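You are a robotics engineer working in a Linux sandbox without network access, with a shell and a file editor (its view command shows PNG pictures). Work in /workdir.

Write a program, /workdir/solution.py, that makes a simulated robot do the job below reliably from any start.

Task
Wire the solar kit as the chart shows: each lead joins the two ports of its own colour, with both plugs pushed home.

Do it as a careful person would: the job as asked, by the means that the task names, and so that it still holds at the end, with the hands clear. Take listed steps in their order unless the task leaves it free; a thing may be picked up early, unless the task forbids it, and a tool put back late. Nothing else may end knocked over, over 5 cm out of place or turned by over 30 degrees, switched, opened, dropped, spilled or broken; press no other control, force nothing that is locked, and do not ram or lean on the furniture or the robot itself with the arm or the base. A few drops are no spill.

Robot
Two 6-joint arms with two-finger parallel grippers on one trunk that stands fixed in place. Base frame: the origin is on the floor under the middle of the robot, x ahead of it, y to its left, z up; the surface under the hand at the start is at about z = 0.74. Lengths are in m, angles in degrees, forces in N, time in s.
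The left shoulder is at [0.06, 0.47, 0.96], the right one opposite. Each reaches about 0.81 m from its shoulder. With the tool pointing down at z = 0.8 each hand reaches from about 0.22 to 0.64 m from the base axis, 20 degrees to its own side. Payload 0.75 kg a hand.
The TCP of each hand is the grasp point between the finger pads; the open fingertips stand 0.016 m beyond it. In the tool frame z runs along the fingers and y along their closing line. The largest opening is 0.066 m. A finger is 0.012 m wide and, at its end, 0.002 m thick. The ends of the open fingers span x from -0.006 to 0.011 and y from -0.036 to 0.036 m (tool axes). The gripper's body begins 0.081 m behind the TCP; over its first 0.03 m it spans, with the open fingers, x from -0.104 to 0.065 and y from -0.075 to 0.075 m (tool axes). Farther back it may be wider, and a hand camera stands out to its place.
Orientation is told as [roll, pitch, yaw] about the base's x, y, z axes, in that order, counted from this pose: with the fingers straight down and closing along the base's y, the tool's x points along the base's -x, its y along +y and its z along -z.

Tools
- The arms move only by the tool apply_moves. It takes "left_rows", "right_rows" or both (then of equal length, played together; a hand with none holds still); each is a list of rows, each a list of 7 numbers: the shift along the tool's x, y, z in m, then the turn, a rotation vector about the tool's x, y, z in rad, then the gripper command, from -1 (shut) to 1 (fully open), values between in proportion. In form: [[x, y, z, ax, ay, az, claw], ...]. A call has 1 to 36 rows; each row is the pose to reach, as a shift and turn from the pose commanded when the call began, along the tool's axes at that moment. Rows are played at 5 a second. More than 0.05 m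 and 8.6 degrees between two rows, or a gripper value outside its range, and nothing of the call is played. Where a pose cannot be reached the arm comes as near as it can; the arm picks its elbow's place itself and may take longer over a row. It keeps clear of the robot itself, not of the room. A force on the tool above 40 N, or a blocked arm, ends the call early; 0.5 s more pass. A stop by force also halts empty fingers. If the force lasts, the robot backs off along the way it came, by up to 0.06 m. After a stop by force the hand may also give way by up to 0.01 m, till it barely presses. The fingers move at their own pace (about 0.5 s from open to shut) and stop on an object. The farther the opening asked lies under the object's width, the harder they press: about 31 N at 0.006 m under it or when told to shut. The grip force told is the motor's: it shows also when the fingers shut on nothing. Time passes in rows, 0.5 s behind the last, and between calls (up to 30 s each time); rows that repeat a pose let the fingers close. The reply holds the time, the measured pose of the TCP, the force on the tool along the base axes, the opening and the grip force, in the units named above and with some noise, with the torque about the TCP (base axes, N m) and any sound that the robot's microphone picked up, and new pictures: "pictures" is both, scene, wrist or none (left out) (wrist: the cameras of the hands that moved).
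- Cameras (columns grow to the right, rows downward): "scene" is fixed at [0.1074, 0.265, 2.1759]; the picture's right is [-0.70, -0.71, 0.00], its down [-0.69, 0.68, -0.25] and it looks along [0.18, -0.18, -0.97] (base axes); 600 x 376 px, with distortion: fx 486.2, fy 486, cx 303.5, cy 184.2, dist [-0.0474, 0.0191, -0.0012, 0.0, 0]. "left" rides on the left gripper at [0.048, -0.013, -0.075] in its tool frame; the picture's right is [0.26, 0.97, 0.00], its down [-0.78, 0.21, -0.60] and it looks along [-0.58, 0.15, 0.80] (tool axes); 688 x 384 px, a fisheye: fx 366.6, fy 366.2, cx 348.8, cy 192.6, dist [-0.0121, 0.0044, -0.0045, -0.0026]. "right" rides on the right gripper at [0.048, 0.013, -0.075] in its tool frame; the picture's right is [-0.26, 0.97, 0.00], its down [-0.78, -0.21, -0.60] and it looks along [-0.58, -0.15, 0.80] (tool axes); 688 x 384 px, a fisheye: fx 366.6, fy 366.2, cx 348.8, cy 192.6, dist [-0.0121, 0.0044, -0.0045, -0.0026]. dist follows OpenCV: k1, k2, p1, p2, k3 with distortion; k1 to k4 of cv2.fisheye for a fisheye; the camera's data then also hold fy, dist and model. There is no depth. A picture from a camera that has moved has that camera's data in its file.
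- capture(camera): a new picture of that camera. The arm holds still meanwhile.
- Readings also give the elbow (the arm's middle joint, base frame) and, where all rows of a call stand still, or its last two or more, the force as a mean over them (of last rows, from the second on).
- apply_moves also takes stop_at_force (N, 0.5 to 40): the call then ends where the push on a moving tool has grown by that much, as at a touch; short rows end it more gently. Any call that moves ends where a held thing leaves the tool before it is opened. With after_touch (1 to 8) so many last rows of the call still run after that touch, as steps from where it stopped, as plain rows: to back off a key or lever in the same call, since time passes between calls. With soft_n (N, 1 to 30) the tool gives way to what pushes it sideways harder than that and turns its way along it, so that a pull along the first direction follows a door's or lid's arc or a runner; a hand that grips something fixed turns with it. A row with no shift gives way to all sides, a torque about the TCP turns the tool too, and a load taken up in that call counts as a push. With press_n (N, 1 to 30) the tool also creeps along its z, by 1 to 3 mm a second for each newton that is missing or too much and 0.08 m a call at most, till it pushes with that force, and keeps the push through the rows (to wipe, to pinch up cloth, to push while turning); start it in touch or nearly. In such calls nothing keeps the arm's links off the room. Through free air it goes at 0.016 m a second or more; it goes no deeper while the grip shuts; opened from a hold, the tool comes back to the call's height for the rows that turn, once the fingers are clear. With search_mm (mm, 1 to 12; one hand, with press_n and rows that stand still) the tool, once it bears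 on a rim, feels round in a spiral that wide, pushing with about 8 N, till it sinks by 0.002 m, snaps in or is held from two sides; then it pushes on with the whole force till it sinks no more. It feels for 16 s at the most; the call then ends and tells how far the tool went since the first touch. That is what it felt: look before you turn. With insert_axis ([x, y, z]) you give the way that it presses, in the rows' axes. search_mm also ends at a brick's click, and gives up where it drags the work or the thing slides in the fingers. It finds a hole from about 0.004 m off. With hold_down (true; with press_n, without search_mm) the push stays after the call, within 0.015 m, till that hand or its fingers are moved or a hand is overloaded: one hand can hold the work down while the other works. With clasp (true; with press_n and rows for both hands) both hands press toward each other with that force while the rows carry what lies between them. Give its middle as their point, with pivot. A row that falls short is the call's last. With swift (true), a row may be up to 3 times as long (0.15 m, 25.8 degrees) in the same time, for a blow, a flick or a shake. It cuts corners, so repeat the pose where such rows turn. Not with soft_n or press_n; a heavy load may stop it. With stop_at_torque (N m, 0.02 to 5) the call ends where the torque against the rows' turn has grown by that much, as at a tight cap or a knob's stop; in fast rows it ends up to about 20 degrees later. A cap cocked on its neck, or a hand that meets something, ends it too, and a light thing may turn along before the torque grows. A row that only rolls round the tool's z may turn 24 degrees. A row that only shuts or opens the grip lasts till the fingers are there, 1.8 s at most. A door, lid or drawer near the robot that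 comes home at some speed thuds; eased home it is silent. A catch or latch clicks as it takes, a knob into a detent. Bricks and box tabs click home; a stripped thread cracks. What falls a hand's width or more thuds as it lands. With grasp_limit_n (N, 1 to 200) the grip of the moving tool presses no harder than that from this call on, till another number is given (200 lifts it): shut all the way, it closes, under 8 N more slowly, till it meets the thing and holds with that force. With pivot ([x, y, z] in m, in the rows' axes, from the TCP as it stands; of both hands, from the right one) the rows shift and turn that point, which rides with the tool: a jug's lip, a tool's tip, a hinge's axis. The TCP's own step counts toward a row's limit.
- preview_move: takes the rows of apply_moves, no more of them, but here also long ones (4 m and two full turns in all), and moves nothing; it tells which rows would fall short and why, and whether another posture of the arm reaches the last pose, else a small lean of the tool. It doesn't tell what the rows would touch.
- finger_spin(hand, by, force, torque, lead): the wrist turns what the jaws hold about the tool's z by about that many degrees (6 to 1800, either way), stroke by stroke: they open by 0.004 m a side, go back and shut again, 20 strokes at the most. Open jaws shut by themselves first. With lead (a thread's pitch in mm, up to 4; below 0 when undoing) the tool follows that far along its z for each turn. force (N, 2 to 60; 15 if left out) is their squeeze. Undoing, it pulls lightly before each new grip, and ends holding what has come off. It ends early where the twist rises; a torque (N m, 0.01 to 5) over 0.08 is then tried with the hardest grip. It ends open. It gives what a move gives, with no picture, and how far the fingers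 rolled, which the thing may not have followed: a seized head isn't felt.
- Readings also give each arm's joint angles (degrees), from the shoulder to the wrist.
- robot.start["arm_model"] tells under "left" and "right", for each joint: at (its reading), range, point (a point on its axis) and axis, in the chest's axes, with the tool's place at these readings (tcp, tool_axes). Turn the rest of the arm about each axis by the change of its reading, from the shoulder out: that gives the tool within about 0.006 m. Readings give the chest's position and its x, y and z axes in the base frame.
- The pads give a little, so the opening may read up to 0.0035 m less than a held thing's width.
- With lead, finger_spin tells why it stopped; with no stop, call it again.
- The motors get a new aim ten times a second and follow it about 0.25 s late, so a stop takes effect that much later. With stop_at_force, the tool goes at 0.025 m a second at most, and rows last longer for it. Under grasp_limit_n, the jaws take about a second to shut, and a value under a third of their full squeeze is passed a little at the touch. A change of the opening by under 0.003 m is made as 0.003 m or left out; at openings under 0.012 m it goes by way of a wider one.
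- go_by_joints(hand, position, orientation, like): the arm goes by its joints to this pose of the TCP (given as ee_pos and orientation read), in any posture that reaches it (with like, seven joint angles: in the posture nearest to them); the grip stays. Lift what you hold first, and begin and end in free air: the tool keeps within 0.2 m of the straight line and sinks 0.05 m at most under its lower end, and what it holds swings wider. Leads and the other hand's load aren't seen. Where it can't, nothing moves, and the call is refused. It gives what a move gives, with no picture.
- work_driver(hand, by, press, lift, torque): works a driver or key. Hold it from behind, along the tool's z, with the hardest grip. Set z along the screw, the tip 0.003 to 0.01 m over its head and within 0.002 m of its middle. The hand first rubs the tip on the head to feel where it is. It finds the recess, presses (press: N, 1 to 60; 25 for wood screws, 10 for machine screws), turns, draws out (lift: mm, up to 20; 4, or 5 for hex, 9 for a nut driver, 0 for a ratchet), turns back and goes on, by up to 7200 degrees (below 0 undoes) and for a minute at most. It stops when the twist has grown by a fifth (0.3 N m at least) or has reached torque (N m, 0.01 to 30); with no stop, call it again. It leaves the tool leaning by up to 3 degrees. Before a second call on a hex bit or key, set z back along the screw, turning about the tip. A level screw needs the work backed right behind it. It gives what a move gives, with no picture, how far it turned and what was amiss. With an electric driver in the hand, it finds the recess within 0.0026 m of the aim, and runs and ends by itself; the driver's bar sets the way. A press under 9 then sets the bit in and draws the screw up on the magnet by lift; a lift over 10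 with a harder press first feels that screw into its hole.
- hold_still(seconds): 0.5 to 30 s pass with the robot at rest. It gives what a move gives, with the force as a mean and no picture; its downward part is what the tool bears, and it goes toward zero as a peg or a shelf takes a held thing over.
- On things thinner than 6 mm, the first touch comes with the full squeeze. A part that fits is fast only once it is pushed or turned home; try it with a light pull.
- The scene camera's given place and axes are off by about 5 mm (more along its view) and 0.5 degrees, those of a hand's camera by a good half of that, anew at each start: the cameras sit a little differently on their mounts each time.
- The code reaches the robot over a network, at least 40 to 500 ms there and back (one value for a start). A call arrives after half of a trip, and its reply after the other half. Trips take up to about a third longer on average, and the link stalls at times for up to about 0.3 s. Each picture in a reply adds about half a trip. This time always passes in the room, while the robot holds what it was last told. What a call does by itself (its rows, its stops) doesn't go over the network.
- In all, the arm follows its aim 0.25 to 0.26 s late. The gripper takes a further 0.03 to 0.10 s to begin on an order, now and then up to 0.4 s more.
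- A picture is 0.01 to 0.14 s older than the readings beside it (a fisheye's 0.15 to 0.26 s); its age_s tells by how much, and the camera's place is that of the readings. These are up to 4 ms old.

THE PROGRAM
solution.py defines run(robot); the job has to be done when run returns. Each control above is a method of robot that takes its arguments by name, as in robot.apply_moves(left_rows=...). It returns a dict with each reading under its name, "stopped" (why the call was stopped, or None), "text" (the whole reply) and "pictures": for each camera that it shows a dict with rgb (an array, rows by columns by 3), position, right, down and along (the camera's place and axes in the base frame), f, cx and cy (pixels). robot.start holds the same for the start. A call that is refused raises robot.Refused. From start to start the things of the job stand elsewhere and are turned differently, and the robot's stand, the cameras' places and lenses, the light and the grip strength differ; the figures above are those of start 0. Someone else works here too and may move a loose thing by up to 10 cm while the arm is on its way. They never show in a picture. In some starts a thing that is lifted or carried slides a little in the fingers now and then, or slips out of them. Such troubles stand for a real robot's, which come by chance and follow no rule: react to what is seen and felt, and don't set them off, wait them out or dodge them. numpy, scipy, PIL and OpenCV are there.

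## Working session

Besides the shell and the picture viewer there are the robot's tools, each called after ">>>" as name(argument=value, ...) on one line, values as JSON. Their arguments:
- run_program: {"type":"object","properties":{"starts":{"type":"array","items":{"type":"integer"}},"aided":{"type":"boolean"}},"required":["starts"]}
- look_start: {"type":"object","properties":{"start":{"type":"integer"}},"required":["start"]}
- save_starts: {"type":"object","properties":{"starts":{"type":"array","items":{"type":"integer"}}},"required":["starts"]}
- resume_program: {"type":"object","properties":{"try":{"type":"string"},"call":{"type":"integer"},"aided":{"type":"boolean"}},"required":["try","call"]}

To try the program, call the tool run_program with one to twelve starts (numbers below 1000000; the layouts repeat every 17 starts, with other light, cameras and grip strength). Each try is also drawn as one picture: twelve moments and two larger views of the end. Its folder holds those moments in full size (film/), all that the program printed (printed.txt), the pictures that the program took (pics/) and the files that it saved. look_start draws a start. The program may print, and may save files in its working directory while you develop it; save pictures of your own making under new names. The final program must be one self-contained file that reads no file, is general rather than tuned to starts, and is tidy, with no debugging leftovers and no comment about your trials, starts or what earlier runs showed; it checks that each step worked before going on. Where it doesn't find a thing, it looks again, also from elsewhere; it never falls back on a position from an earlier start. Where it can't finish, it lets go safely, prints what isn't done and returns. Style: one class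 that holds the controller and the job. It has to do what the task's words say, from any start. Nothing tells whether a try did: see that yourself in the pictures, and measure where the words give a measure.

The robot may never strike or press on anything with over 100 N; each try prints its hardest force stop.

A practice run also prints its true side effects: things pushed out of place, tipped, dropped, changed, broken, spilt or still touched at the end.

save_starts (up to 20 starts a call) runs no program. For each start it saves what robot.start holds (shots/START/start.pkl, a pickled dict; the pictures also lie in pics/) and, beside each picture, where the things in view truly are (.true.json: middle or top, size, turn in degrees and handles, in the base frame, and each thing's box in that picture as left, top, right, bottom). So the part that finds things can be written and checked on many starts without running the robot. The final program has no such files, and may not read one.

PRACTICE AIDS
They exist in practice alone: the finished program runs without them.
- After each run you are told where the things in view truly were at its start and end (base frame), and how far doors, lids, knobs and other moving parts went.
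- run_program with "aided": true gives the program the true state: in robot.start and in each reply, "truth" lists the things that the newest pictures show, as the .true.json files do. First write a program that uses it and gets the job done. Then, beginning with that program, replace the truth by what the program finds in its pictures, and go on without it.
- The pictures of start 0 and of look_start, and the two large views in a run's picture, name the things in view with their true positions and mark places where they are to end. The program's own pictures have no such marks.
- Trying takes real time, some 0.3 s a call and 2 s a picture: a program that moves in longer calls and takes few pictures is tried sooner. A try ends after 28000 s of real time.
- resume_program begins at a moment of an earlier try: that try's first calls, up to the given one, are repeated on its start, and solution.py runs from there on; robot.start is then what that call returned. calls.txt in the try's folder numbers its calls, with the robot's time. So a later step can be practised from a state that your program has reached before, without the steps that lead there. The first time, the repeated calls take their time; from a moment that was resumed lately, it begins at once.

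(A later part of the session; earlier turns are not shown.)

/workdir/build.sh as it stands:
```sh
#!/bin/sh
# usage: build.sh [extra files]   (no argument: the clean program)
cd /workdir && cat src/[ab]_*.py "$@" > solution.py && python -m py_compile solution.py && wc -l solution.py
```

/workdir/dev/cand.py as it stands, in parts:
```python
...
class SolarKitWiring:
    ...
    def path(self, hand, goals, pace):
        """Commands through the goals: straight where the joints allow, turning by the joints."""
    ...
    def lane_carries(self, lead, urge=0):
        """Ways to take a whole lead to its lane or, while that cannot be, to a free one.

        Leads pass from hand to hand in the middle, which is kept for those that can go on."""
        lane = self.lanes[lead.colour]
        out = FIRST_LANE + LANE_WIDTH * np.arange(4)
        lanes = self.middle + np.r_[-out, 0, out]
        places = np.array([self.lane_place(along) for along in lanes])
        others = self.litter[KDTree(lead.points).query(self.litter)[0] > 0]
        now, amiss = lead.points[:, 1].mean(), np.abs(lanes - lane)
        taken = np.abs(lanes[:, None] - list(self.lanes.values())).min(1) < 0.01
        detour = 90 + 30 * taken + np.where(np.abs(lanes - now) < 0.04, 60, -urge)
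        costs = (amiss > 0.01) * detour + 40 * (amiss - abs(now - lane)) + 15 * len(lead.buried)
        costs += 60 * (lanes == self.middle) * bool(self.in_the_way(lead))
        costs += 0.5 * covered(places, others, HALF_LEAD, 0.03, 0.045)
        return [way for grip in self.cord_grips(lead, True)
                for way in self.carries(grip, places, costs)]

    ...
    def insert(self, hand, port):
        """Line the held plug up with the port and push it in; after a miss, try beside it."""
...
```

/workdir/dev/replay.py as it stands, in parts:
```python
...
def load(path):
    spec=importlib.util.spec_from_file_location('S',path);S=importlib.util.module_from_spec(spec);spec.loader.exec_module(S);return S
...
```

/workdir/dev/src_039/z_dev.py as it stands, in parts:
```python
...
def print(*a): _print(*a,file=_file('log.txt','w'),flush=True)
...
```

```bash
cd /workdir && sed -n 225,350p src/b_zjob.py; cat dev/simsort.py; ls runs/040_start232 runs/040_start249
```

```text
            grips = self.direct_grips(plugs, port)
            costs -= np.max([grip.worth for grip in grips] + [np.full(len(places), -60)], 0) / 2
        if lead.anchor is not None:
            away = np.linalg.norm(places[:, :3, 3] - lead.anchor, axis=1)
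            costs += 500 * (away - LEAD_REACH + 0.12).clip(0)
        best = costs.argsort()[:30]
        return [way for grip in self.cord_grips(lead, False)
                for way in self.carries(grip, places[best], costs[best])]

    def carry(self, way):
        """Pinch a cord on the table, lift it till its plugs hang free, and lay it down."""
        grip, hand, colour = way.grip, way.grip.hand, way.grip.lead.colour
        self.bad_spots = np.vstack([self.bad_spots, grip.spot[:3, 3]])
        self.make_room(hand, way.route)
        self.approach(hand, grip.grasp, CORD_OPENING)
        places = table_places(grip.spot[:3, 3], 0.018, self.face[0, 3], 0.001)
        points, seen = places[labels_at(self.look(hand), places) == LABEL[colour]], grip.spot
        if len(points) < 15:
            raise Trouble(f"the {colour} cord is not where it was")
        for _ in range(3):
            seen, = cord_poses(points, [seen[:3, 3]])
        across = grip.spot[:3, 1]
        grasp = nudged(grip.grasp, across * (across @ (seen - grip.spot)[:3, 3]))
        self.close_in(hand, raised(grasp, -0.001))
        if not 0.001 < self.reading[hand + "_opening"] < 0.005:
            raise Trouble(f"the fingers did not get the {colour} cord alone")
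        self.held[hand] = Record(colour=colour, grasp=grasp)
        self.lag[hand] = np.zeros(6)
        lifting, (above, *laying, end) = np.split(way.route, [len(LIFTING)])
        for goals in (lifting, [above]):
            self.stroke(hand, *goals, pace=0.02)
            if self.reading[hand + "_opening"] < 0.001:
                raise Trouble(f"the {colour} cord has slipped out")
        self.move({hand: []}, rest=3)
        self.stroke(hand, *laying)
        self.settle(hand, 0.6)
        self.stroke(hand, end)
        self.let_go(hand)
        self.bad_spots = self.bad_spots[:-1]

    def is_in_lane(self, lead):
        depth, along, _ = carried(inverse(self.lane_place(self.lanes[lead.colour])), lead.points).T
        plugs_ahead = np.median(depth[lead.along < 0.01]) > -0.08
        return plugs_ahead and np.percentile(np.abs(along), 95) < 0.07

    def in_the_way(self, lead):
        """The colours of the other leads that lie in this one's lane."""
        lane = self.lane_place(self.lanes[lead.colour])[None]
        return [other.colour for other in self.leads.values()
                if other is not lead and covered(lane, other.points, HALF_LEAD, 0.03, 0.045) > 30]

    def sort_leads(self):
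        """Lay each lead in its lane, so that no cord is later drawn over a loose plug."""
        tries = dict.fromkeys(self.lanes, 0)
        for _ in range(3 * len(self.lanes)):
            self.sweep()
            waiting = [lead for lead in self.leads.values()
                       if tries[lead.colour] < 5 and not self.is_in_lane(lead)]
            jams = [self.in_the_way(lead) for lead in waiting]
            ways = [way for lead in waiting for way in self.lane_carries(
                lead, max([50 / len(jam) ** 0.5 for jam in jams if lead.colour in jam] + [0]))]
            if not ways:
                break
            way = max(ways, key=lambda way: way.worth - 5 * tries[way.grip.lead.colour])
            tries[way.grip.lead.colour] += 1
            self.attempt(self.carry, way)

    def rearrange(self, port, whole):
        """Lay a lead, or one plug of it, so that a hand can take that plug to the port."""
        self.sweep()
        lead = self.leads.get(port.colour)
        if not lead:
            raise Trouble(f"the {port.colour} lead was not found")
        ways = self.lane_carries(lead) if whole else self.plug_carries(lead, port)
        if not ways:
            raise Trouble(f"no hand can take the {port.colour} cord")
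        self.carry(max(ways, key=lambda way: way.worth))
        self.sweep()

    # ------------------------------------------------------------ planning a plug's way

    def roll_for(self, hand, hold, port):
        """The roll about the pin that suits the arm best at a port, and its worth."""
        rolls = np.arange(-30, 31, 10)
        homes = np.array([self.home(port, roll) for roll in rolls])
        margin = self.margin_along(hand, shifted(homes, -0.085) @ hold, homes @ hold)
        pushing = joint_margin(self.arm[hand], self.posture(hand, shifted(homes, 0.015) @ hold))
        margin = np.minimum(margin, pushing)
        worth = np.where(margin > 3, np.minimum(margin, 12) - 0.15 * np.abs(rolls), -np.inf)
        return rolls[worth.argmax()], worth.max()

    def direct_grips(self, poses, port):
        """Grips that take plugs at these poses into the port. A plug gripped askew lines up."""
        grips = []
        for hand, lean in product(HANDS, LEANS):
            hold = hand_pose(GRIP_POINT, lean)
            _, onward = self.roll_for(hand, hand_pose(GRIP_POINT, lean - 2), port)
            for twist in (0, -9, 9) if onward > -np.inf else ():
                grasp = poses @ turned(yaw=twist) @ hold
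                margin = self.margin_along(hand, shifted(grasp, z=-0.05), grasp)
                worth = onward + np.minimum(margin, 10) - 0.15 * abs(lean - 44) - 0.4 * abs(twist)
                grips.append(Record(hand=hand, hold=hold, twist=twist,
                                    worth=np.where(margin > 2, worth, -np.inf)))
        return grips

    def shut_in(self, plug):
        """Whether the kit or a seated plug leaves the fingers no room at a lying plug."""
        behind = shifted(plug.pose, -0.02)[:2, 3]
        return carried(inverse(self.face), plug.pose[:3, 3])[0] > -0.018 or any(
            np.linalg.norm(shifted(self.home(port), -0.02)[:2, 3] - behind) < 0.035
            for port in self.ports if port.grip)

    def choose(self, plugs, ports, most_crowding):
        """A plug to take next, its port and its grip; None where no plug can be taken.

        The outer plug goes first only if its cord then keeps clear of the inner one."""
        side = np.sign(self.lanes[ports[0].colour] - self.middle)
        pairs = list(zip(sorted(plugs, key=lambda plug: side * plug.pose[1, 3]),
                         sorted(ports, key=lambda port: side * port.along)))
        if len(pairs) == 2 and side * (pairs[1][1].along - pairs[0][0].pose[1, 3]) > 0.035:
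            pairs.reverse()
        for plug, port in pairs:
            grips = [grip for grip in self.direct_grips(plug.pose, port) if grip.worth > -np.inf]
            if grips and plug.crowding < most_crowding and not self.shut_in(plug):
                return plug, port, max(grips, key=lambda grip: grip.worth)
        return None
# simsort.py SOL RUN... : the sorting planner on recorded first sweeps, with ideal carries
import sys; sys.path.insert(0,'/workdir/dev')
from replay import *
S=load(sys.argv[1]); rng=np.random.default_rng(0)
T=[s for s in pickle.load(open('/workdir/runs/038_start215/tr_old.pkl','rb')) if s['n']==607][0]
shapes=[T['leads'][c].points[:,:2]-(T['front'],T['leads'][c].points[:,1].mean()) for c in ('yellow','orange','blue','red','purple')]
for a in sys.argv[2:]:
    r,_,key=a.partition(':'); rng=np.random.default_rng(0)
    D=pickle.load(open(f'/workdir/runs/{r}/replay.pkl','rb')); w=wiring(S); vars(w).update(D['state'])
    f=f'/workdir/runs/{r}/tr_new.pkl'; s=pickle.load(open(f if os.path.exists(f) else f.replace('new','old'),'rb'))
    s=[x for x in s if str(x['n'])==key][0] if key.isdigit() else s[0]
    L=s['labels'].astype(np.float32); moves=[]
    def put(c,y):
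        p=shapes[rng.integers(len(shapes))]+(w.face[0,3],y+rng.normal(0,0.006)); i=np.round((p-(w.face[0,3]-0.326,-0.65))/0.002).astype(int)
        L[i[:,1],i[:,0].clip(0)]=S.LABEL[c]
    if key.startswith('p'):
        rng=np.random.default_rng(int(key[1:])); L[:]=-1
        for c,y in zip(S.COLOURS,rng.permutation(np.linspace(-.39,.39,7))): put(c,y+rng.normal(0,0.02))
    S.fused_labels=lambda views,places:L
    w.sweep=lambda:w.trace([])
    def carry(way):
        c=way.grip.lead.colour; out=S.FIRST_LANE+S.LANE_WIDTH*np.arange(4); lanes=w.middle+np.r_[-out,0,out]
        y=lanes[np.abs(lanes-way.route[-1][1,3]).argmin()]; L[L==S.LABEL[c]]=-1
        p=shapes[rng.integers(len(shapes))]+(w.face[0,3],y+rng.normal(0,0.006)); i=np.round((p-(w.face[0,3]-0.326,-0.65))/0.002).astype(int)
        L[i[:,1],i[:,0].clip(0)]=S.LABEL[c]
        moves.append('%s%s'%(c[:3],'*' if abs(y-w.lanes[c])<0.01 else '%+d'%round((y-w.middle)/0.12)))
    w.carry=carry; w.sort_leads(); w.sweep()
    print(a[9:],len(moves),'ok' if all(map(w.is_in_lane,w.leads.values())) else 'UNSORTED',' '.join(moves),flush=True)
runs/040_start232:
calls.txt
film
film.png
pics
printed.txt
replay.pkl
solution.py
tr_all.pkl

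runs/040_start249:
calls.txt
film
film.png
pics
printed.txt
replay.pkl
solution.py
tr_all.pkl
```

```bash
cd /workdir && for r in 040_start232 040_start249; do cp runs/$r/tr_all.pkl runs/$r/tr_new.pkl; done; python - <<'E'
import pickle,sys
sys.path.insert(0,'/workdir/dev')
for r in ('040_start232','040_start249'):
    try:
        s=pickle.load(open(f'runs/{r}/tr_new.pkl','rb')); print(r,[x['n'] for x in s])
    except Exception as e: print(e)
E
cat src/[ab]_*.py > dev/cand0.py; sed 's/< 0.04, 60, -urge)/< 0.04, 150, -urge)/' dev/cand0.py > dev/cand.py; diff dev/cand0.py dev/cand.py
(time python dev/simsort.py dev/cand0.py 040_start232:224 040_start249:279) > /tmp/a.txt 2>&1 &
(time python dev/simsort.py dev/cand.py 040_start232:224 040_start249:279) > /tmp/b.txt 2>&1; wait; cat /tmp/a.txt /tmp/b.txt
```

```text
040_start232 [29, 63, 98, 131, 161, 194, 224, 255, 284, 313, 342, 370, 399, 427, 457, 478, 501, 530, 674, 699, 727, 751, 808, 835, 980, 1009]
040_start249 [59, 94, 130, 155, 187, 217, 248, 279, 302, 331, 361, 389, 418, 446, 475, 504, 534, 556, 579, 602, 750, 774, 799, 821, 846, 873, 944, 971, 1065, 1094]
1091c1091
<         detour = 90 + 30 * taken + np.where(np.abs(lanes - now) < 0.04, 60, -urge)
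---
>         detour = 90 + 30 * taken + np.where(np.abs(lanes - now) < 0.04, 150, -urge)
232:224 10 UNSORTED gre+4 gre+4 gre+4 gre+4 gre+4 red-2 pur+0 pur* red+0 red*
249:279 10 UNSORTED gre+4 gre+4 gre+4 gre+4 gre+4 red-2 pur+0 pur* red+0 red*

real	0m55.199s
user	0m36.735s
sys	0m0.685s
232:224 7 ok red-2 pur+0 pur* red+0 red* gre+0 gre*
249:279 7 ok red-2 pur+0 pur* red+0 red* gre+0 gre*

real	0m41.714s
user	0m24.705s
sys	0m0.607s
```

```bash
cd /workdir && ls -d runs/*/tr_new.pkl runs/*/tr_old.pkl 2>/dev/null | cut -d/ -f2 | sort -u | tr '\n' ' '
```

```text
026_start100 026_start101 026_start102 026_start103 026_start104 026_start105 027_start106 027_start107 027_start108 027_start109 027_start110 027_start111 027_start112 027_start113 027_start114 027_start115 027_start116 032_start200 032_start201 032_start202 032_start203 032_start204 032_start205 032_start206 032_start207 032_start208 032_start209 032_start210 032_start211 038_start212 038_start213 038_start214 038_start215 038_start216 038_start317 038_start418 038_start519 038_start620 038_start721 038_start822 038_start923 040_start232 040_start249 
```

```bash
cd /workdir && A="032_start200 032_start201 032_start202 032_start203 032_start204 032_start205 032_start206 032_start207 032_start208 032_start209 032_start210 032_start211 038_start212 038_start213 038_start214 038_start215 038_start216 040_start232:p1 040_start232:p2 040_start232:p3"
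export OMP_NUM_THREADS=1 OPENBLAS_NUM_THREADS=1
(timeout 1700 python dev/simsort.py dev/cand0.py $A > /tmp/a.txt 2>&1 &
timeout 1700 python dev/simsort.py dev/cand.py $A > /tmp/b.txt 2>&1; wait); cat /tmp/a.txt; echo; cat /tmp/b.txt
```

```text
Still running in the background as job /tmp/bash_jobs.1000/c3aef5d97823 (pid 17926).
```

```bash
cat /tmp/a.txt; echo; diff /tmp/a.txt /tmp/b.txt
```

```text
200 9 ok pur* red+4 ora* blu* whi* gre+0 gre* yel* red*
201 9 ok red+4 ora* pur* whi* blu* gre+0 gre* yel* red*
202 9 ok gre+4 yel* red* ora* pur* blu* whi* gre+0 gre*
203 12 ok red+4 ora* pur* blu* yel+2 whi* yel+0 red* gre+4 yel* gre+0 gre*
204 9 ok pur* gre+4 yel* red* whi* ora* blu* gre+0 gre*
205 9 ok pur* whi* gre+4 yel* red* ora* blu* gre+0 gre*
206 9 ok pur* whi* yel+4 red* ora* blu* gre+0 gre* yel*
207 9 ok gre+4 yel* red* ora* pur* whi* blu* gre+0 gre*
208 9 ok pur* whi* red+4 ora* blu* gre+0 yel* gre* red*
209 9 ok pur* whi* red+4 ora* blu* gre+0 gre* yel* red*
210 9 ok gre+4 yel* red* ora* pur* blu* whi* gre+0 gre*
211 11 ok pur* yel+4 whi* gre+2 yel* red+4 ora* blu* gre+0 red* gre*
212 9 ok yel+4 red* blu* ora* pur* whi* gre+0 gre* yel*
213 9 ok pur* whi* gre+4 yel* red* ora* blu* gre+0 gre*
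214 9 ok red+4 ora* blu* pur* whi* gre+0 gre* yel* red*
215 12 ok gre+4 yel* red* whi-1 ora-4 blu* ora-2 pur* whi* ora* gre+0 gre*
216 9 ok pur* whi* yel+4 red* ora* blu* gre+0 gre* yel*
232:p1 13 ok pur* yel+4 red+0 red* blu+0 blu* yel* ora+4 whi+0 gre* whi* ora+0 ora*
232:p2 7 ok pur* gre* whi* ora* yel+4 red* yel*
232:p3 9 ok pur* blu* red+4 yel* red* whi+4 ora* gre* whi*
```

```bash
cd /workdir && sed -i 's/< 0.04, 60, -urge)/< 0.04, 150, -urge)/' src/b_zjob.py && ./build.sh && diff solution.py dev/sol_039_clean.py; cp solution.py dev/sol_041_clean.py && cp -r src dev/src_041 && python -c "import ast;ast.parse(open('solution.py').read())" && wc -l solution.py && grep -nE "open\(|pickle|np\.load|np\.save|imwrite|truth|start [0-9]|TODO|debug" solution.py; python -m pyflakes solution.py 2>/dev/null
```

```text
1538 solution.py
1091c1091
<         detour = 90 + 30 * taken + np.where(np.abs(lanes - now) < 0.04, 150, -urge)
---
>         detour = 90 + 30 * taken + np.where(np.abs(lanes - now) < 0.04, 60, -urge)
1538 solution.py
```

>>> run_program(starts=[340,342,343,345,346,348,349,351,352,353,354,355])

```text
start 340: the program ran to its end; ended at 1340 s after 828 calls; force stops 0; side effects: none; picture: runs/041_start340/film.png
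truly, at the start (base frame, m): yellow lead middle [0.362, 0.186, 0.743]; yellow plug middle [0.457, 0.273, 0.747], turned -61.0 degrees; yellow plug middle [0.486, 0.22, 0.747], turned -61.0 degrees; red lead middle [0.307, -0.151, 0.745]; red plug middle [0.422, -0.127, 0.747], turned -94.0 degrees; red plug middle [0.44, -0.184, 0.747], turned -94.0 degrees; white lead middle [0.336, -0.07, 0.744]; white plug middle [0.453, -0.014, 0.747], turned -77.0 degrees; white plug middle [0.464, -0.073, 0.747], turned -79.0 degrees; orange lead middle [0.27, -0.407, 0.743]; orange plug middle [0.39, -0.361, 0.747], turned -82.0 degrees; orange plug middle [0.398, -0.42, 0.747], turned -82.0 degrees; green lead middle [0.304, 0.423, 0.743]; green plug middle [0.432, 0.409, 0.747], turned -110.0 degrees; green plug middle [0.412, 0.353, 0.747], turned -110.0 degrees; blue lead middle [0.292, -0.232, 0.743]
truly, at the end (base frame, m): yellow lead middle [0.416, 0.246, 0.763]; yellow plug middle [0.519, 0.385, 0.782], turned -90.0 degrees; yellow plug middle [0.519, 0.108, 0.782], turned -90.0 degrees; red lead middle [0.405, 0.175, 0.76]; red plug middle [0.52, 0.277, 0.782], turned -90.0 degrees; red plug middle [0.52, 0.072, 0.782], turned -89.0 degrees; white lead middle [0.4, 0.113, 0.759]; white plug middle [0.519, 0.185, 0.782], turned -88.0 degrees; white plug middle [0.52, 0.036, 0.782], turned -89.0 degrees; orange lead middle [0.431, -0.106, 0.76]; orange plug middle [0.52, -0.175, 0.782], turned -91.0 degrees; orange plug middle [0.52, 0.0, 0.782], turned -90.0 degrees; green lead middle [0.407, -0.145, 0.759]; green plug middle [0.519, -0.036, 0.781], turned -89.0 degrees; green plug middle [0.52, -0.255, 0.782], turned -91.0 degrees; blue lead middle [0.414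, -0.205, 0.761]
All leads are wired.

start 342: the program ran to its end; ended at 1351 s after 877 calls; force stops 0; side effects: none; picture: runs/041_start342/film.png
truly, at the start (base frame, m): yellow lead middle [0.34, 0.295, 0.744]; yellow plug middle [0.463, 0.278, 0.747], turned -108.0 degrees; yellow plug middle [0.449, 0.221, 0.747], turned -112.0 degrees; red lead middle [0.306, -0.159, 0.744]; red plug middle [0.429, -0.122, 0.747], turned -86.0 degrees; red plug middle [0.433, -0.182, 0.747], turned -86.0 degrees; white lead middle [0.348, -0.022, 0.743]; white plug middle [0.447, 0.049, 0.747], turned -67.0 degrees; white plug middle [0.461, 0.036, 0.747], turned -54.0 degrees; orange lead middle [0.305, -0.33, 0.743]; orange plug middle [0.431, -0.355, 0.747], turned -115.0 degrees; orange plug middle [0.406, -0.41, 0.747], turned -115.0 degrees; green lead middle [0.368, 0.384, 0.744]; green plug middle [0.492, 0.423, 0.747], turned -87.0 degrees; green plug middle [0.493, 0.363, 0.747], turned -89.0 degrees; blue lead middle [0.345, -0.208, 0.743]
truly, at the end (base frame, m): yellow lead middle [0.422, 0.248, 0.772]; yellow plug middle [0.52, 0.385, 0.782], turned 89.0 degrees; yellow plug middle [0.52, 0.108, 0.782], turned -14.0 degrees; red lead middle [0.405, 0.175, 0.76]; red plug middle [0.52, 0.277, 0.782], turned -89.0 degrees; red plug middle [0.52, 0.072, 0.782], turned -89.0 degrees; white lead middle [0.4, 0.112, 0.759]; white plug middle [0.52, 0.185, 0.782], turned -90.0 degrees; white plug middle [0.52, 0.036, 0.782], turned -89.0 degrees; orange lead middle [0.402, -0.088, 0.76]; orange plug middle [0.52, 0.0, 0.782], turned -90.0 degrees; orange plug middle [0.52, -0.175, 0.782], turned -90.0 degrees; green lead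 middle [0.406, -0.146, 0.76]; green plug middle [0.519, -0.037, 0.781], turned -88.0 degrees; green plug middle [0.52, -0.255, 0.782], turned -90.0 degrees; blue lead middle [0.414, -0.204, 0.761]
the fingers did not get the purple cord alone
the fingers did not get the green cord alone
the yellow plug sits badly in the fingers
All leads are wired.

start 343: the program ran to its end; ended at 1551 s after 898 calls; force stops 2, the hardest at 40 N; side effects: none; picture: runs/041_start343/film.png
truly, at the start (base frame, m): yellow lead middle [0.313, 0.209, 0.744]; yellow plug middle [0.406, 0.295, 0.747], turned -60.0 degrees; yellow plug middle [0.437, 0.245, 0.747], turned -65.0 degrees; red lead middle [0.364, -0.097, 0.744]; red plug middle [0.485, -0.072, 0.747], turned -94.0 degrees; red plug middle [0.492, -0.128, 0.747], turned -91.0 degrees; white lead middle [0.351, -0.022, 0.744]; white plug middle [0.461, 0.046, 0.747], turned -71.0 degrees; white plug middle [0.479, -0.011, 0.747], turned -72.0 degrees; orange lead middle [0.345, -0.381, 0.744]; orange plug middle [0.474, -0.388, 0.747], turned -107.0 degrees; orange plug middle [0.455, -0.445, 0.747], turned -107.0 degrees; green lead middle [0.31, 0.336, 0.743]; green plug middle [0.417, 0.407, 0.747], turned -70.0 degrees; green plug middle [0.438, 0.351, 0.747], turned -70.0 degrees; blue lead middle [0.351, -0.31, 0.744]
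truly, at the end (base frame, m): yellow lead middle [0.417, 0.245, 0.762]; yellow plug middle [0.52, 0.385, 0.782], turned -89.0 degrees; yellow plug middle [0.519, 0.108, 0.782], turned -89.0 degrees; red lead middle [0.406, 0.177, 0.759]; red plug middle [0.52, 0.277, 0.782], turned -90.0 degrees; red plug middle [0.52, 0.072, 0.782], turned -89.0 degrees; white lead middle [0.4, 0.112, 0.758]; white plug middle [0.52, 0.185, 0.782], turned -89.0 degrees; white plug middle [0.519, 0.036, 0.782], turned -88.0 degrees; orange lead middle [0.402, -0.088, 0.759]; orange plug middle [0.519, 0.001, 0.782], turned -91.0 degrees; orange plug middle [0.52, -0.175, 0.782], turned -90.0 degrees; green lead middle [0.407, -0.146, 0.76]; green plug middle [0.52, -0.036, 0.782], turned -90.0 degrees; green plug middle [0.52, -0.255, 0.782], turned -90.0 degrees; blue lead middle [0.414, -0.205, 0.761]
All leads are wired.

start 345: the program ran to its end; ended at 1408 s after 816 calls; force stops 0; side effects: none; picture: runs/041_start345/film.png
truly, at the start (base frame, m): yellow lead middle [0.297, 0.27, 0.744]; yellow plug middle [0.425, 0.283, 0.747], turned -97.0 degrees; yellow plug middle [0.416, 0.224, 0.747], turned -98.0 degrees; red lead middle [0.284, -0.059, 0.744]; red plug middle [0.421, -0.082, 0.747], turned -106.0 degrees; red plug middle [0.38, -0.124, 0.747], turned -108.0 degrees; white lead middle [0.339, -0.029, 0.743]; white plug middle [0.452, 0.028, 0.747], turned -75.0 degrees; white plug middle [0.466, -0.016, 0.747], turned -73.0 degrees; orange lead middle [0.313, -0.403, 0.743]; orange plug middle [0.429, -0.347, 0.747], turned -78.0 degrees; orange plug middle [0.442, -0.406, 0.747], turned -78.0 degrees; green lead middle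 [0.316, 0.352, 0.743]; green plug middle [0.414, 0.435, 0.747], turned -63.0 degrees; green plug middle [0.441, 0.381, 0.747], turned -63.0 degrees; blue lead middle [0.326, -0.294, 0.743]
truly, at the end (base frame, m): yellow lead middle [0.416, 0.245, 0.763]; yellow plug middle [0.52, 0.385, 0.782], turned -90.0 degrees; yellow plug middle [0.52, 0.108, 0.782], turned -90.0 degrees; red lead middle [0.405, 0.176, 0.76]; red plug middle [0.519, 0.277, 0.782], turned -89.0 degrees; red plug middle [0.52, 0.072, 0.782], turned -90.0 degrees; white lead middle [0.399, 0.109, 0.759]; white plug middle [0.519, 0.185, 0.782], turned -89.0 degrees; white plug middle [0.52, 0.036, 0.782], turned -89.0 degrees; orange lead middle [0.402, -0.093, 0.76]; orange plug middle [0.519, -0.001, 0.782], turned -88.0 degrees; orange plug middle [0.52, -0.175, 0.782], turned -90.0 degrees; green lead middle [0.406, -0.144, 0.76]; green plug middle [0.519, -0.036, 0.782], turned -88.0 degrees; green plug middle [0.52, -0.255, 0.782], turned -90.0 degrees; blue lead middle [0.414, -0.204, 0.761]
All leads are wired.

start 346: the program ran to its end; ended at 1681 s after 856 calls; force stops 0; side effects: none; picture: runs/041_start346/film.png
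truly, at the start (base frame, m): yellow lead middle [0.357, 0.308, 0.743]; yellow plug middle [0.485, 0.304, 0.747], turned -105.0 degrees; yellow plug middle [0.47, 0.246, 0.747], turned -105.0 degrees; red lead middle [0.343, -0.178, 0.743]; red plug middle [0.444, -0.099, 0.747], turned -65.0 degrees; red plug middle [0.469, -0.153, 0.747], turned -65.0 degrees; white lead middle [0.3, 0.018, 0.743]; white plug middle [0.427, 0.036, 0.747], turned -93.0 degrees; white plug middle [0.423, -0.024, 0.747], turned -97.0 degrees; orange lead middle [0.328, -0.415, 0.743]; orange plug middle [0.441, -0.353, 0.747], turned -75.0 degrees; orange plug middle [0.457, -0.411, 0.747], turned -75.0 degrees; green lead middle [0.317, 0.404, 0.743]; green plug middle [0.443, 0.432, 0.747], turned -91.0 degrees; green plug middle [0.442, 0.372, 0.747], turned -91.0 degrees; blue lead middle [0.295, -0.314, 0.743]
truly, at the end (base frame, m): yellow lead middle [0.417, 0.247, 0.763]; yellow plug middle [0.52, 0.385, 0.782], turned -90.0 degrees; yellow plug middle [0.52, 0.108, 0.782], turned -90.0 degrees; red lead middle [0.405, 0.173, 0.76]; red plug middle [0.519, 0.277, 0.782], turned -89.0 degrees; red plug middle [0.52, 0.072, 0.782], turned -90.0 degrees; white lead middle [0.4, 0.113, 0.76]; white plug middle [0.52, 0.185, 0.782], turned -89.0 degrees; white plug middle [0.52, 0.036, 0.782], turned -90.0 degrees; orange lead middle [0.402, -0.089, 0.76]; orange plug middle [0.519, -0.001, 0.782], turned -88.0 degrees; orange plug middle [0.52, -0.175, 0.782], turned -90.0 degrees; green lead middle [0.407, -0.147, 0.76]; green plug middle [0.519, -0.036, 0.782], turned -88.0 degrees; green plug middle [0.52, -0.255, 0.782], turned -90.0 degrees; blue lead middle [0.414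, -0.202, 0.761]
the fingers did not get the purple cord alone
the fingers did not get the white cord alone
All leads are wired.

start 348: the program ran to its end; ended at 1599 s after 940 calls; force stops 0; side effects: none; picture: runs/041_start348/film.png
truly, at the start (base frame, m): yellow lead middle [0.333, 0.213, 0.743]; yellow plug middle [0.436, 0.289, 0.747], turned -67.0 degrees; yellow plug middle [0.459, 0.233, 0.747], turned -67.0 degrees; red lead middle [0.286, -0.118, 0.743]; red plug middle [0.412, -0.09, 0.747], turned -91.0 degrees; red plug middle [0.411, -0.15, 0.747], turned -91.0 degrees; white lead middle [0.292, 0.011, 0.743]; white plug middle [0.418, 0.008, 0.747], turned -107.0 degrees; white plug middle [0.408, -0.052, 0.747], turned -107.0 degrees; orange lead middle [0.366, -0.492, 0.743]; orange plug middle [0.46, -0.404, 0.747], turned -60.0 degrees; orange plug middle [0.489, -0.456, 0.747], turned -60.0 degrees; green lead middle [0.305, 0.367, 0.743]; green plug middle [0.417, 0.431, 0.747], turned -74.0 degrees; green plug middle [0.433, 0.373, 0.747], turned -74.0 degrees; blue lead middle [0.361, -0.19, 0.743]
truly, at the end (base frame, m): yellow lead middle [0.417, 0.245, 0.763]; yellow plug middle [0.52, 0.385, 0.782], turned -90.0 degrees; yellow plug middle [0.52, 0.108, 0.782], turned -89.0 degrees; red lead middle [0.405, 0.174, 0.76]; red plug middle [0.52, 0.277, 0.782], turned -90.0 degrees; red plug middle [0.52, 0.072, 0.782], turned -89.0 degrees; white lead middle [0.4, 0.106, 0.762]; white plug middle [0.52, 0.036, 0.782], turned 90.0 degrees; white plug middle [0.52, 0.185, 0.782], turned 90.0 degrees; orange lead middle [0.402, -0.088, 0.759]; orange plug middle [0.52, 0.0, 0.782], turned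 -91.0 degrees; orange plug middle [0.52, -0.175, 0.782], turned -90.0 degrees; green lead middle [0.413, -0.165, 0.76]; green plug middle [0.52, -0.036, 0.782], turned -89.0 degrees; green plug middle [0.52, -0.255, 0.782], turned -90.0 degrees; blue lead middle [0.415, -0.202, 0.761]
the right hand was stopped on its way
the fingers did not get the purple cord alone
the fingers did not get the purple cord alone
the fingers did not get the white cord alone
All leads are wired.

start 349: the program ran to its end; ended at 1430 s after 886 calls; force stops 0; side effects: none; picture: runs/041_start349/film.png
truly, at the start (base frame, m): yellow lead middle [0.34, 0.251, 0.743]; yellow plug middle [0.462, 0.291, 0.747], turned -86.0 degrees; yellow plug middle [0.467, 0.231, 0.747], turned -86.0 degrees; red lead middle [0.355, -0.131, 0.743]; red plug middle [0.477, -0.092, 0.747], turned -85.0 degrees; red plug middle [0.482, -0.152, 0.747], turned -85.0 degrees; white lead middle [0.333, 0.032, 0.744]; white plug middle [0.462, 0.018, 0.747], turned -110.0 degrees; white plug middle [0.44, -0.038, 0.747], turned -112.0 degrees; orange lead middle [0.283, -0.331, 0.743]; orange plug middle [0.411, -0.329, 0.747], turned -103.0 degrees; orange plug middle [0.398, -0.387, 0.747], turned -103.0 degrees; green lead middle [0.331, 0.37, 0.743]; green plug middle [0.433, 0.447, 0.747], turned -66.0 degrees; green plug middle [0.458, 0.393, 0.747], turned -66.0 degrees; blue lead middle [0.291, -0.212, 0.743]
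truly, at the end (base frame, m): yellow lead middle [0.417, 0.245, 0.763]; yellow plug middle [0.52, 0.385, 0.782], turned -90.0 degrees; yellow plug middle [0.519, 0.108, 0.782], turned -88.0 degrees; red lead middle [0.405, 0.175, 0.76]; red plug middle [0.519, 0.277, 0.782], turned -89.0 degrees; red plug middle [0.52, 0.072, 0.782], turned -89.0 degrees; white lead middle [0.416, 0.112, 0.761]; white plug middle [0.52, 0.036, 0.782], turned -90.0 degrees; white plug middle [0.519, 0.185, 0.782], turned -89.0 degrees; orange lead middle [0.403, -0.086, 0.758]; orange plug middle [0.52, 0.001, 0.782], turned -91.0 degrees; orange plug middle [0.52, -0.175, 0.782], turned -90.0 degrees; green lead middle [0.407, -0.149, 0.76]; green plug middle [0.52, -0.036, 0.782], turned -90.0 degrees; green plug middle [0.52, -0.255, 0.782], turned -90.0 degrees; blue lead middle [0.444, -0.18, 0.768]
the fingers did not get the purple cord alone
the fingers did not get the white cord alone
the left hand was stopped on its way
All leads are wired.

start 351: the program ran to its end; ended at 1462 s after 922 calls; force stops 2, the hardest at 40 N; side effects: none; picture: runs/041_start351/film.png
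truly, at the start (base frame, m): yellow lead middle [0.337, 0.234, 0.745]; yellow plug middle [0.46, 0.27, 0.747], turned -84.0 degrees; yellow plug middle [0.463, 0.21, 0.747], turned -87.0 degrees; red lead middle [0.347, -0.085, 0.744]; red plug middle [0.47, -0.122, 0.747], turned -121.0 degrees; red plug middle [0.439, -0.174, 0.747], turned -117.0 degrees; white lead middle [0.316, -0.081, 0.745]; white plug middle [0.422, -0.007, 0.747], turned -72.0 degrees; white plug middle [0.444, -0.066, 0.747], turned -68.0 degrees; orange lead middle [0.35, -0.403, 0.744]; orange plug middle [0.477, -0.398, 0.747], turned -101.0 degrees; orange plug middle [0.467, -0.457, 0.747], turned -103.0 degrees; green lead middle [0.303, 0.295, 0.745]; green plug middle [0.404, 0.374, 0.747], turned -64.0 degrees; green plug middle [0.43, 0.32, 0.747], turned -68.0 degrees; blue lead middle [0.335, -0.327, 0.744]
truly, at the end (base frame, m): yellow lead middle [0.417, 0.247, 0.763]; yellow plug middle [0.52, 0.385, 0.782], turned -90.0 degrees; yellow plug middle [0.52, 0.108, 0.782], turned -90.0 degrees; red lead middle [0.405, 0.175, 0.76]; red plug middle [0.519, 0.277, 0.782], turned -89.0 degrees; red plug middle [0.52, 0.072, 0.782], turned -89.0 degrees; white lead middle [0.4, 0.112, 0.759]; white plug middle [0.52, 0.185, 0.782], turned -90.0 degrees; white plug middle [0.52, 0.036, 0.782], turned -90.0 degrees; orange lead middle [0.403, -0.086, 0.761]; orange plug middle [0.52, -0.175, 0.782], turned 90.0 degrees; orange plug middle [0.519, 0.0, 0.782], turned 89.0 degrees; green lead middle [0.406, -0.147, 0.76]; green plug middle [0.519, -0.036, 0.781], turned -89.0 degrees; green plug middle [0.52, -0.255, 0.782], turned -90.0 degrees; blue lead middle [0.416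, -0.201, 0.76]
the left hand was stopped on its way
All leads are wired.

start 352: the program ran to its end; ended at 1477 s after 824 calls; force stops 0; side effects: none; picture: runs/041_start352/film.png
truly, at the start (base frame, m): yellow lead middle [0.346, 0.273, 0.743]; yellow plug middle [0.471, 0.289, 0.747], turned -92.0 degrees; yellow plug middle [0.469, 0.23, 0.747], turned -97.0 degrees; red lead middle [0.316, -0.057, 0.745]; red plug middle [0.436, -0.096, 0.747], turned -121.0 degrees; red plug middle [0.411, -0.147, 0.747], turned -122.0 degrees; white lead middle [0.306, 0.008, 0.743]; white plug middle [0.431, 0.041, 0.747], turned -86.0 degrees; white plug middle [0.431, -0.015, 0.747], turned -90.0 degrees; orange lead middle [0.27, -0.374, 0.743]; orange plug middle [0.389, -0.325, 0.747], turned -81.0 degrees; orange plug middle [0.398, -0.385, 0.747], turned -81.0 degrees; green lead middle [0.35, 0.388, 0.743]; green plug middle [0.478, 0.398, 0.747], turned -99.0 degrees; green plug middle [0.469, 0.339, 0.747], turned -99.0 degrees; blue lead middle [0.346, -0.213, 0.743]
truly, at the end (base frame, m): yellow lead middle [0.417, 0.246, 0.763]; yellow plug middle [0.52, 0.385, 0.782], turned -90.0 degrees; yellow plug middle [0.52, 0.108, 0.782], turned -89.0 degrees; red lead middle [0.405, 0.174, 0.76]; red plug middle [0.519, 0.277, 0.782], turned -88.0 degrees; red plug middle [0.52, 0.072, 0.782], turned -89.0 degrees; white lead middle [0.399, 0.111, 0.759]; white plug middle [0.52, 0.185, 0.782], turned -89.0 degrees; white plug middle [0.519, 0.036, 0.782], turned -88.0 degrees; orange lead middle [0.402, -0.088, 0.759]; orange plug middle [0.52, 0.0, 0.782], turned -90.0 degrees; orange plug middle [0.52, -0.175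, 0.782], turned -90.0 degrees; green lead middle [0.406, -0.147, 0.76]; green plug middle [0.519, -0.036, 0.782], turned -89.0 degrees; green plug middle [0.52, -0.255, 0.782], turned -90.0 degrees; blue lead middle [0.414, -0.203, 0.761]
the white plug has slipped
All leads are wired.

start 353: the program ran to its end; ended at 1672 s after 904 calls; force stops 5, the hardest at 51 N; side effects: none; picture: runs/041_start353/film.png
truly, at the start (base frame, m): yellow lead middle [0.314, 0.197, 0.743]; yellow plug middle [0.421, 0.268, 0.747], turned -70.0 degrees; yellow plug middle [0.441, 0.212, 0.747], turned -70.0 degrees; red lead middle [0.355, -0.081, 0.743]; red plug middle [0.48, -0.109, 0.747], turned -116.0 degrees; red plug middle [0.454, -0.163, 0.747], turned -116.0 degrees; white lead middle [0.289, 0.051, 0.744]; white plug middle [0.416, 0.059, 0.747], turned -103.0 degrees; white plug middle [0.409, -0.001, 0.747], turned -100.0 degrees; orange lead middle [0.358, -0.354, 0.743]; orange plug middle [0.485, -0.341, 0.747], turned -98.0 degrees; orange plug middle [0.477, -0.4, 0.747], turned -98.0 degrees; green lead middle [0.301, 0.305, 0.743]; green plug middle [0.401, 0.387, 0.747], turned -64.0 degrees; green plug middle [0.427, 0.333, 0.747], turned -64.0 degrees; blue lead middle [0.284, -0.316, 0.744]
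truly, at the end (base frame, m): yellow lead middle [0.417, 0.247, 0.763]; yellow plug middle [0.52, 0.385, 0.782], turned -90.0 degrees; yellow plug middle [0.52, 0.108, 0.782], turned -90.0 degrees; red lead middle [0.405, 0.176, 0.761]; red plug middle [0.52, 0.277, 0.782], turned -90.0 degrees; red plug middle [0.52, 0.072, 0.782], turned -90.0 degrees; white lead middle [0.4, 0.112, 0.76]; white plug middle [0.52, 0.185, 0.782], turned -90.0 degrees; white plug middle [0.52, 0.036, 0.782], turned -90.0 degrees; orange lead middle [0.402, -0.089, 0.759]; orange plug middle [0.52, 0.0, 0.782], turned -91.0 degrees; orange plug middle [0.52, -0.175, 0.782], turned -90.0 degrees; green lead middle [0.407, -0.147, 0.76]; green plug middle [0.52, -0.036, 0.782], turned -89.0 degrees; green plug middle [0.52, -0.255, 0.782], turned -90.0 degrees; blue lead middle [0.415, -0.204, 0.761]
the right hand was stopped on its way
the right hand was stopped on its way
All leads are wired.

start 354: the program ran to its end; ended at 1744 s after 987 calls; force stops 5, the hardest at 57 N; side effects: none; picture: runs/041_start354/film.png
truly, at the start (base frame, m): yellow lead middle [0.328, 0.305, 0.744]; yellow plug middle [0.455, 0.305, 0.747], turned -109.0 degrees; yellow plug middle [0.443, 0.24, 0.747], turned -105.0 degrees; red lead middle [0.35, -0.115, 0.743]; red plug middle [0.475, -0.086, 0.747], turned -91.0 degrees; red plug middle [0.474, -0.146, 0.747], turned -91.0 degrees; white lead middle [0.338, 0.008, 0.743]; white plug middle [0.463, 0.038, 0.747], turned -90.0 degrees; white plug middle [0.463, -0.022, 0.747], turned -90.0 degrees; orange lead middle [0.349, -0.406, 0.743]; orange plug middle [0.476, -0.39, 0.747], turned -96.0 degrees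; orange plug middle [0.47, -0.449, 0.747], turned -96.0 degrees; green lead middle [0.348, 0.328, 0.745]; green plug middle [0.443, 0.416, 0.747], turned -64.0 degrees; green plug middle [0.47, 0.364, 0.747], turned -61.0 degrees; blue lead middle [0.279, -0.213, 0.743]
truly, at the end (base frame, m): yellow lead middle [0.44, 0.24, 0.772]; yellow plug middle [0.52, 0.385, 0.782], turned 90.0 degrees; yellow plug middle [0.52, 0.108, 0.782], turned -100.0 degrees; red lead middle [0.405, 0.173, 0.761]; red plug middle [0.52, 0.277, 0.782], turned -90.0 degrees; red plug middle [0.52, 0.072, 0.782], turned -89.0 degrees; white lead middle [0.4, 0.112, 0.76]; white plug middle [0.52, 0.185, 0.782], turned -89.0 degrees; white plug middle [0.52, 0.036, 0.782], turned -89.0 degrees; orange lead middle [0.402, -0.088, 0.76]; orange plug middle [0.519, 0.0, 0.782], turned -91.0 degrees; orange plug middle [0.52, -0.175, 0.782], turned -90.0 degrees; green lead middle [0.406, -0.147, 0.759]; green plug middle [0.519, -0.037, 0.781], turned -88.0 degrees; green plug middle [0.52, -0.255, 0.782], turned -90.0 degrees; blue lead middle [0.414, -0.204, 0.761]
the left hand was stopped on its way
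the yellow cord is not where it was
the yellow cord is not where it was
the left hand was stopped on its way
the left hand was stopped on its way
the left hand was stopped on its way
All leads are wired.

start 355: the program ran to its end; ended at 1286 s after 819 calls; force stops 0; side effects: none; picture: runs/041_start355/film.png
truly, at the start (base frame, m): yellow lead middle [0.35, 0.287, 0.743]; yellow plug middle [0.479, 0.286, 0.747], turned -104.0 degrees; yellow plug middle [0.464, 0.227, 0.747], turned -104.0 degrees; red lead middle [0.303, -0.079, 0.744]; red plug middle [0.426, -0.114, 0.747], turned -118.0 degrees; red plug middle [0.397, -0.165, 0.747], turned -120.0 degrees; white lead middle [0.321, -0.008, 0.743]; white plug middle [0.435, 0.052, 0.747], turned -76.0 degrees; white plug middle [0.449, -0.006, 0.747], turned -77.0 degrees; orange lead middle [0.363, -0.49, 0.743]; orange plug middle [0.454, -0.4, 0.747], turned -59.0 degrees; orange plug middle [0.485, -0.451, 0.747], turned -59.0 degrees; green lead middle [0.309, 0.424, 0.743]; green plug middle [0.432, 0.385, 0.747], turned -121.0 degrees; green plug middle [0.401, 0.334, 0.747], turned -121.0 degrees; blue lead middle [0.356, -0.276, 0.743]
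truly, at the end (base frame, m): yellow lead middle [0.417, 0.246, 0.763]; yellow plug middle [0.52, 0.385, 0.782], turned -90.0 degrees; yellow plug middle [0.52, 0.108, 0.782], turned -89.0 degrees; red lead middle [0.405, 0.175, 0.761]; red plug middle [0.52, 0.277, 0.782], turned -90.0 degrees; red plug middle [0.52, 0.072, 0.782], turned -90.0 degrees; white lead middle [0.4, 0.111, 0.759]; white plug middle [0.52, 0.185, 0.782], turned -90.0 degrees; white plug middle [0.52, 0.036, 0.782], turned -90.0 degrees; orange lead middle [0.402, -0.088, 0.759]; orange plug middle [0.52, 0.0, 0.782], turned -90.0 degrees; orange plug middle [0.52, -0.175, 0.782], turned -90.0 degrees; green lead middle [0.406, -0.147, 0.76]; green plug middle [0.52, -0.036, 0.782], turned -89.0 degrees; green plug middle [0.52, -0.255, 0.782], turned -90.0 degrees; blue lead middle [0.414, -0.203, 0.761]
All leads are wired.
```

```bash
cd /workdir && cat dev/close.py; cat dev/ends.py; python dev/close.py 041_start340 041_start342 041_start343 041_start345 041_start346 041_start348 && cp dev/o.png dev/close_a.png; python dev/close.py 041_start349 041_start351 041_start352 041_start353 041_start354 041_start355 && cp dev/o.png dev/close_b.png
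```

```text
import sys,glob,os
from PIL import Image, ImageDraw
rows=[]
for r in sys.argv[1:]:
    f=sorted(glob.glob(f'runs/{r}/pics/*.png'),key=lambda p:int(os.path.basename(p).split('_')[0]))[-28:]
    rows.append((r,[f[i] for i in (1,3,9,11)]))
W,H=330,200
o=Image.new('RGB',(4*W,H*len(rows)))
for j,(r,fs) in enumerate(rows):
    for i,f in enumerate(fs):
        im=Image.open(f).convert('RGB').crop((200,20,530,220))
        ImageDraw.Draw(im).text((2,2),r[-3:]+' '+os.path.basename(f),fill='yellow')
        o.paste(im,(i*W,j*H))
o.save('dev/o.png')
import sys,glob
from PIL import Image
ims=[]
for r in sys.argv[1:]:
    f=sorted(glob.glob(f'runs/{r}/film/*.png'))[-1]
    im=Image.open(f).convert('RGB'); w,h=im.size
    s=w/600
    im=im.crop((int(220*s),int(40*s),int(520*s),int(310*s))).resize((600,540),Image.LANCZOS)
    ims.append(im)
W=3;H=(len(ims)+2)//3
o=Image.new('RGB',(600*W,540*H))
for i,im in enumerate(ims): o.paste(im,(600*(i%W),540*(i//W)))
o.save('dev/o.png')
```

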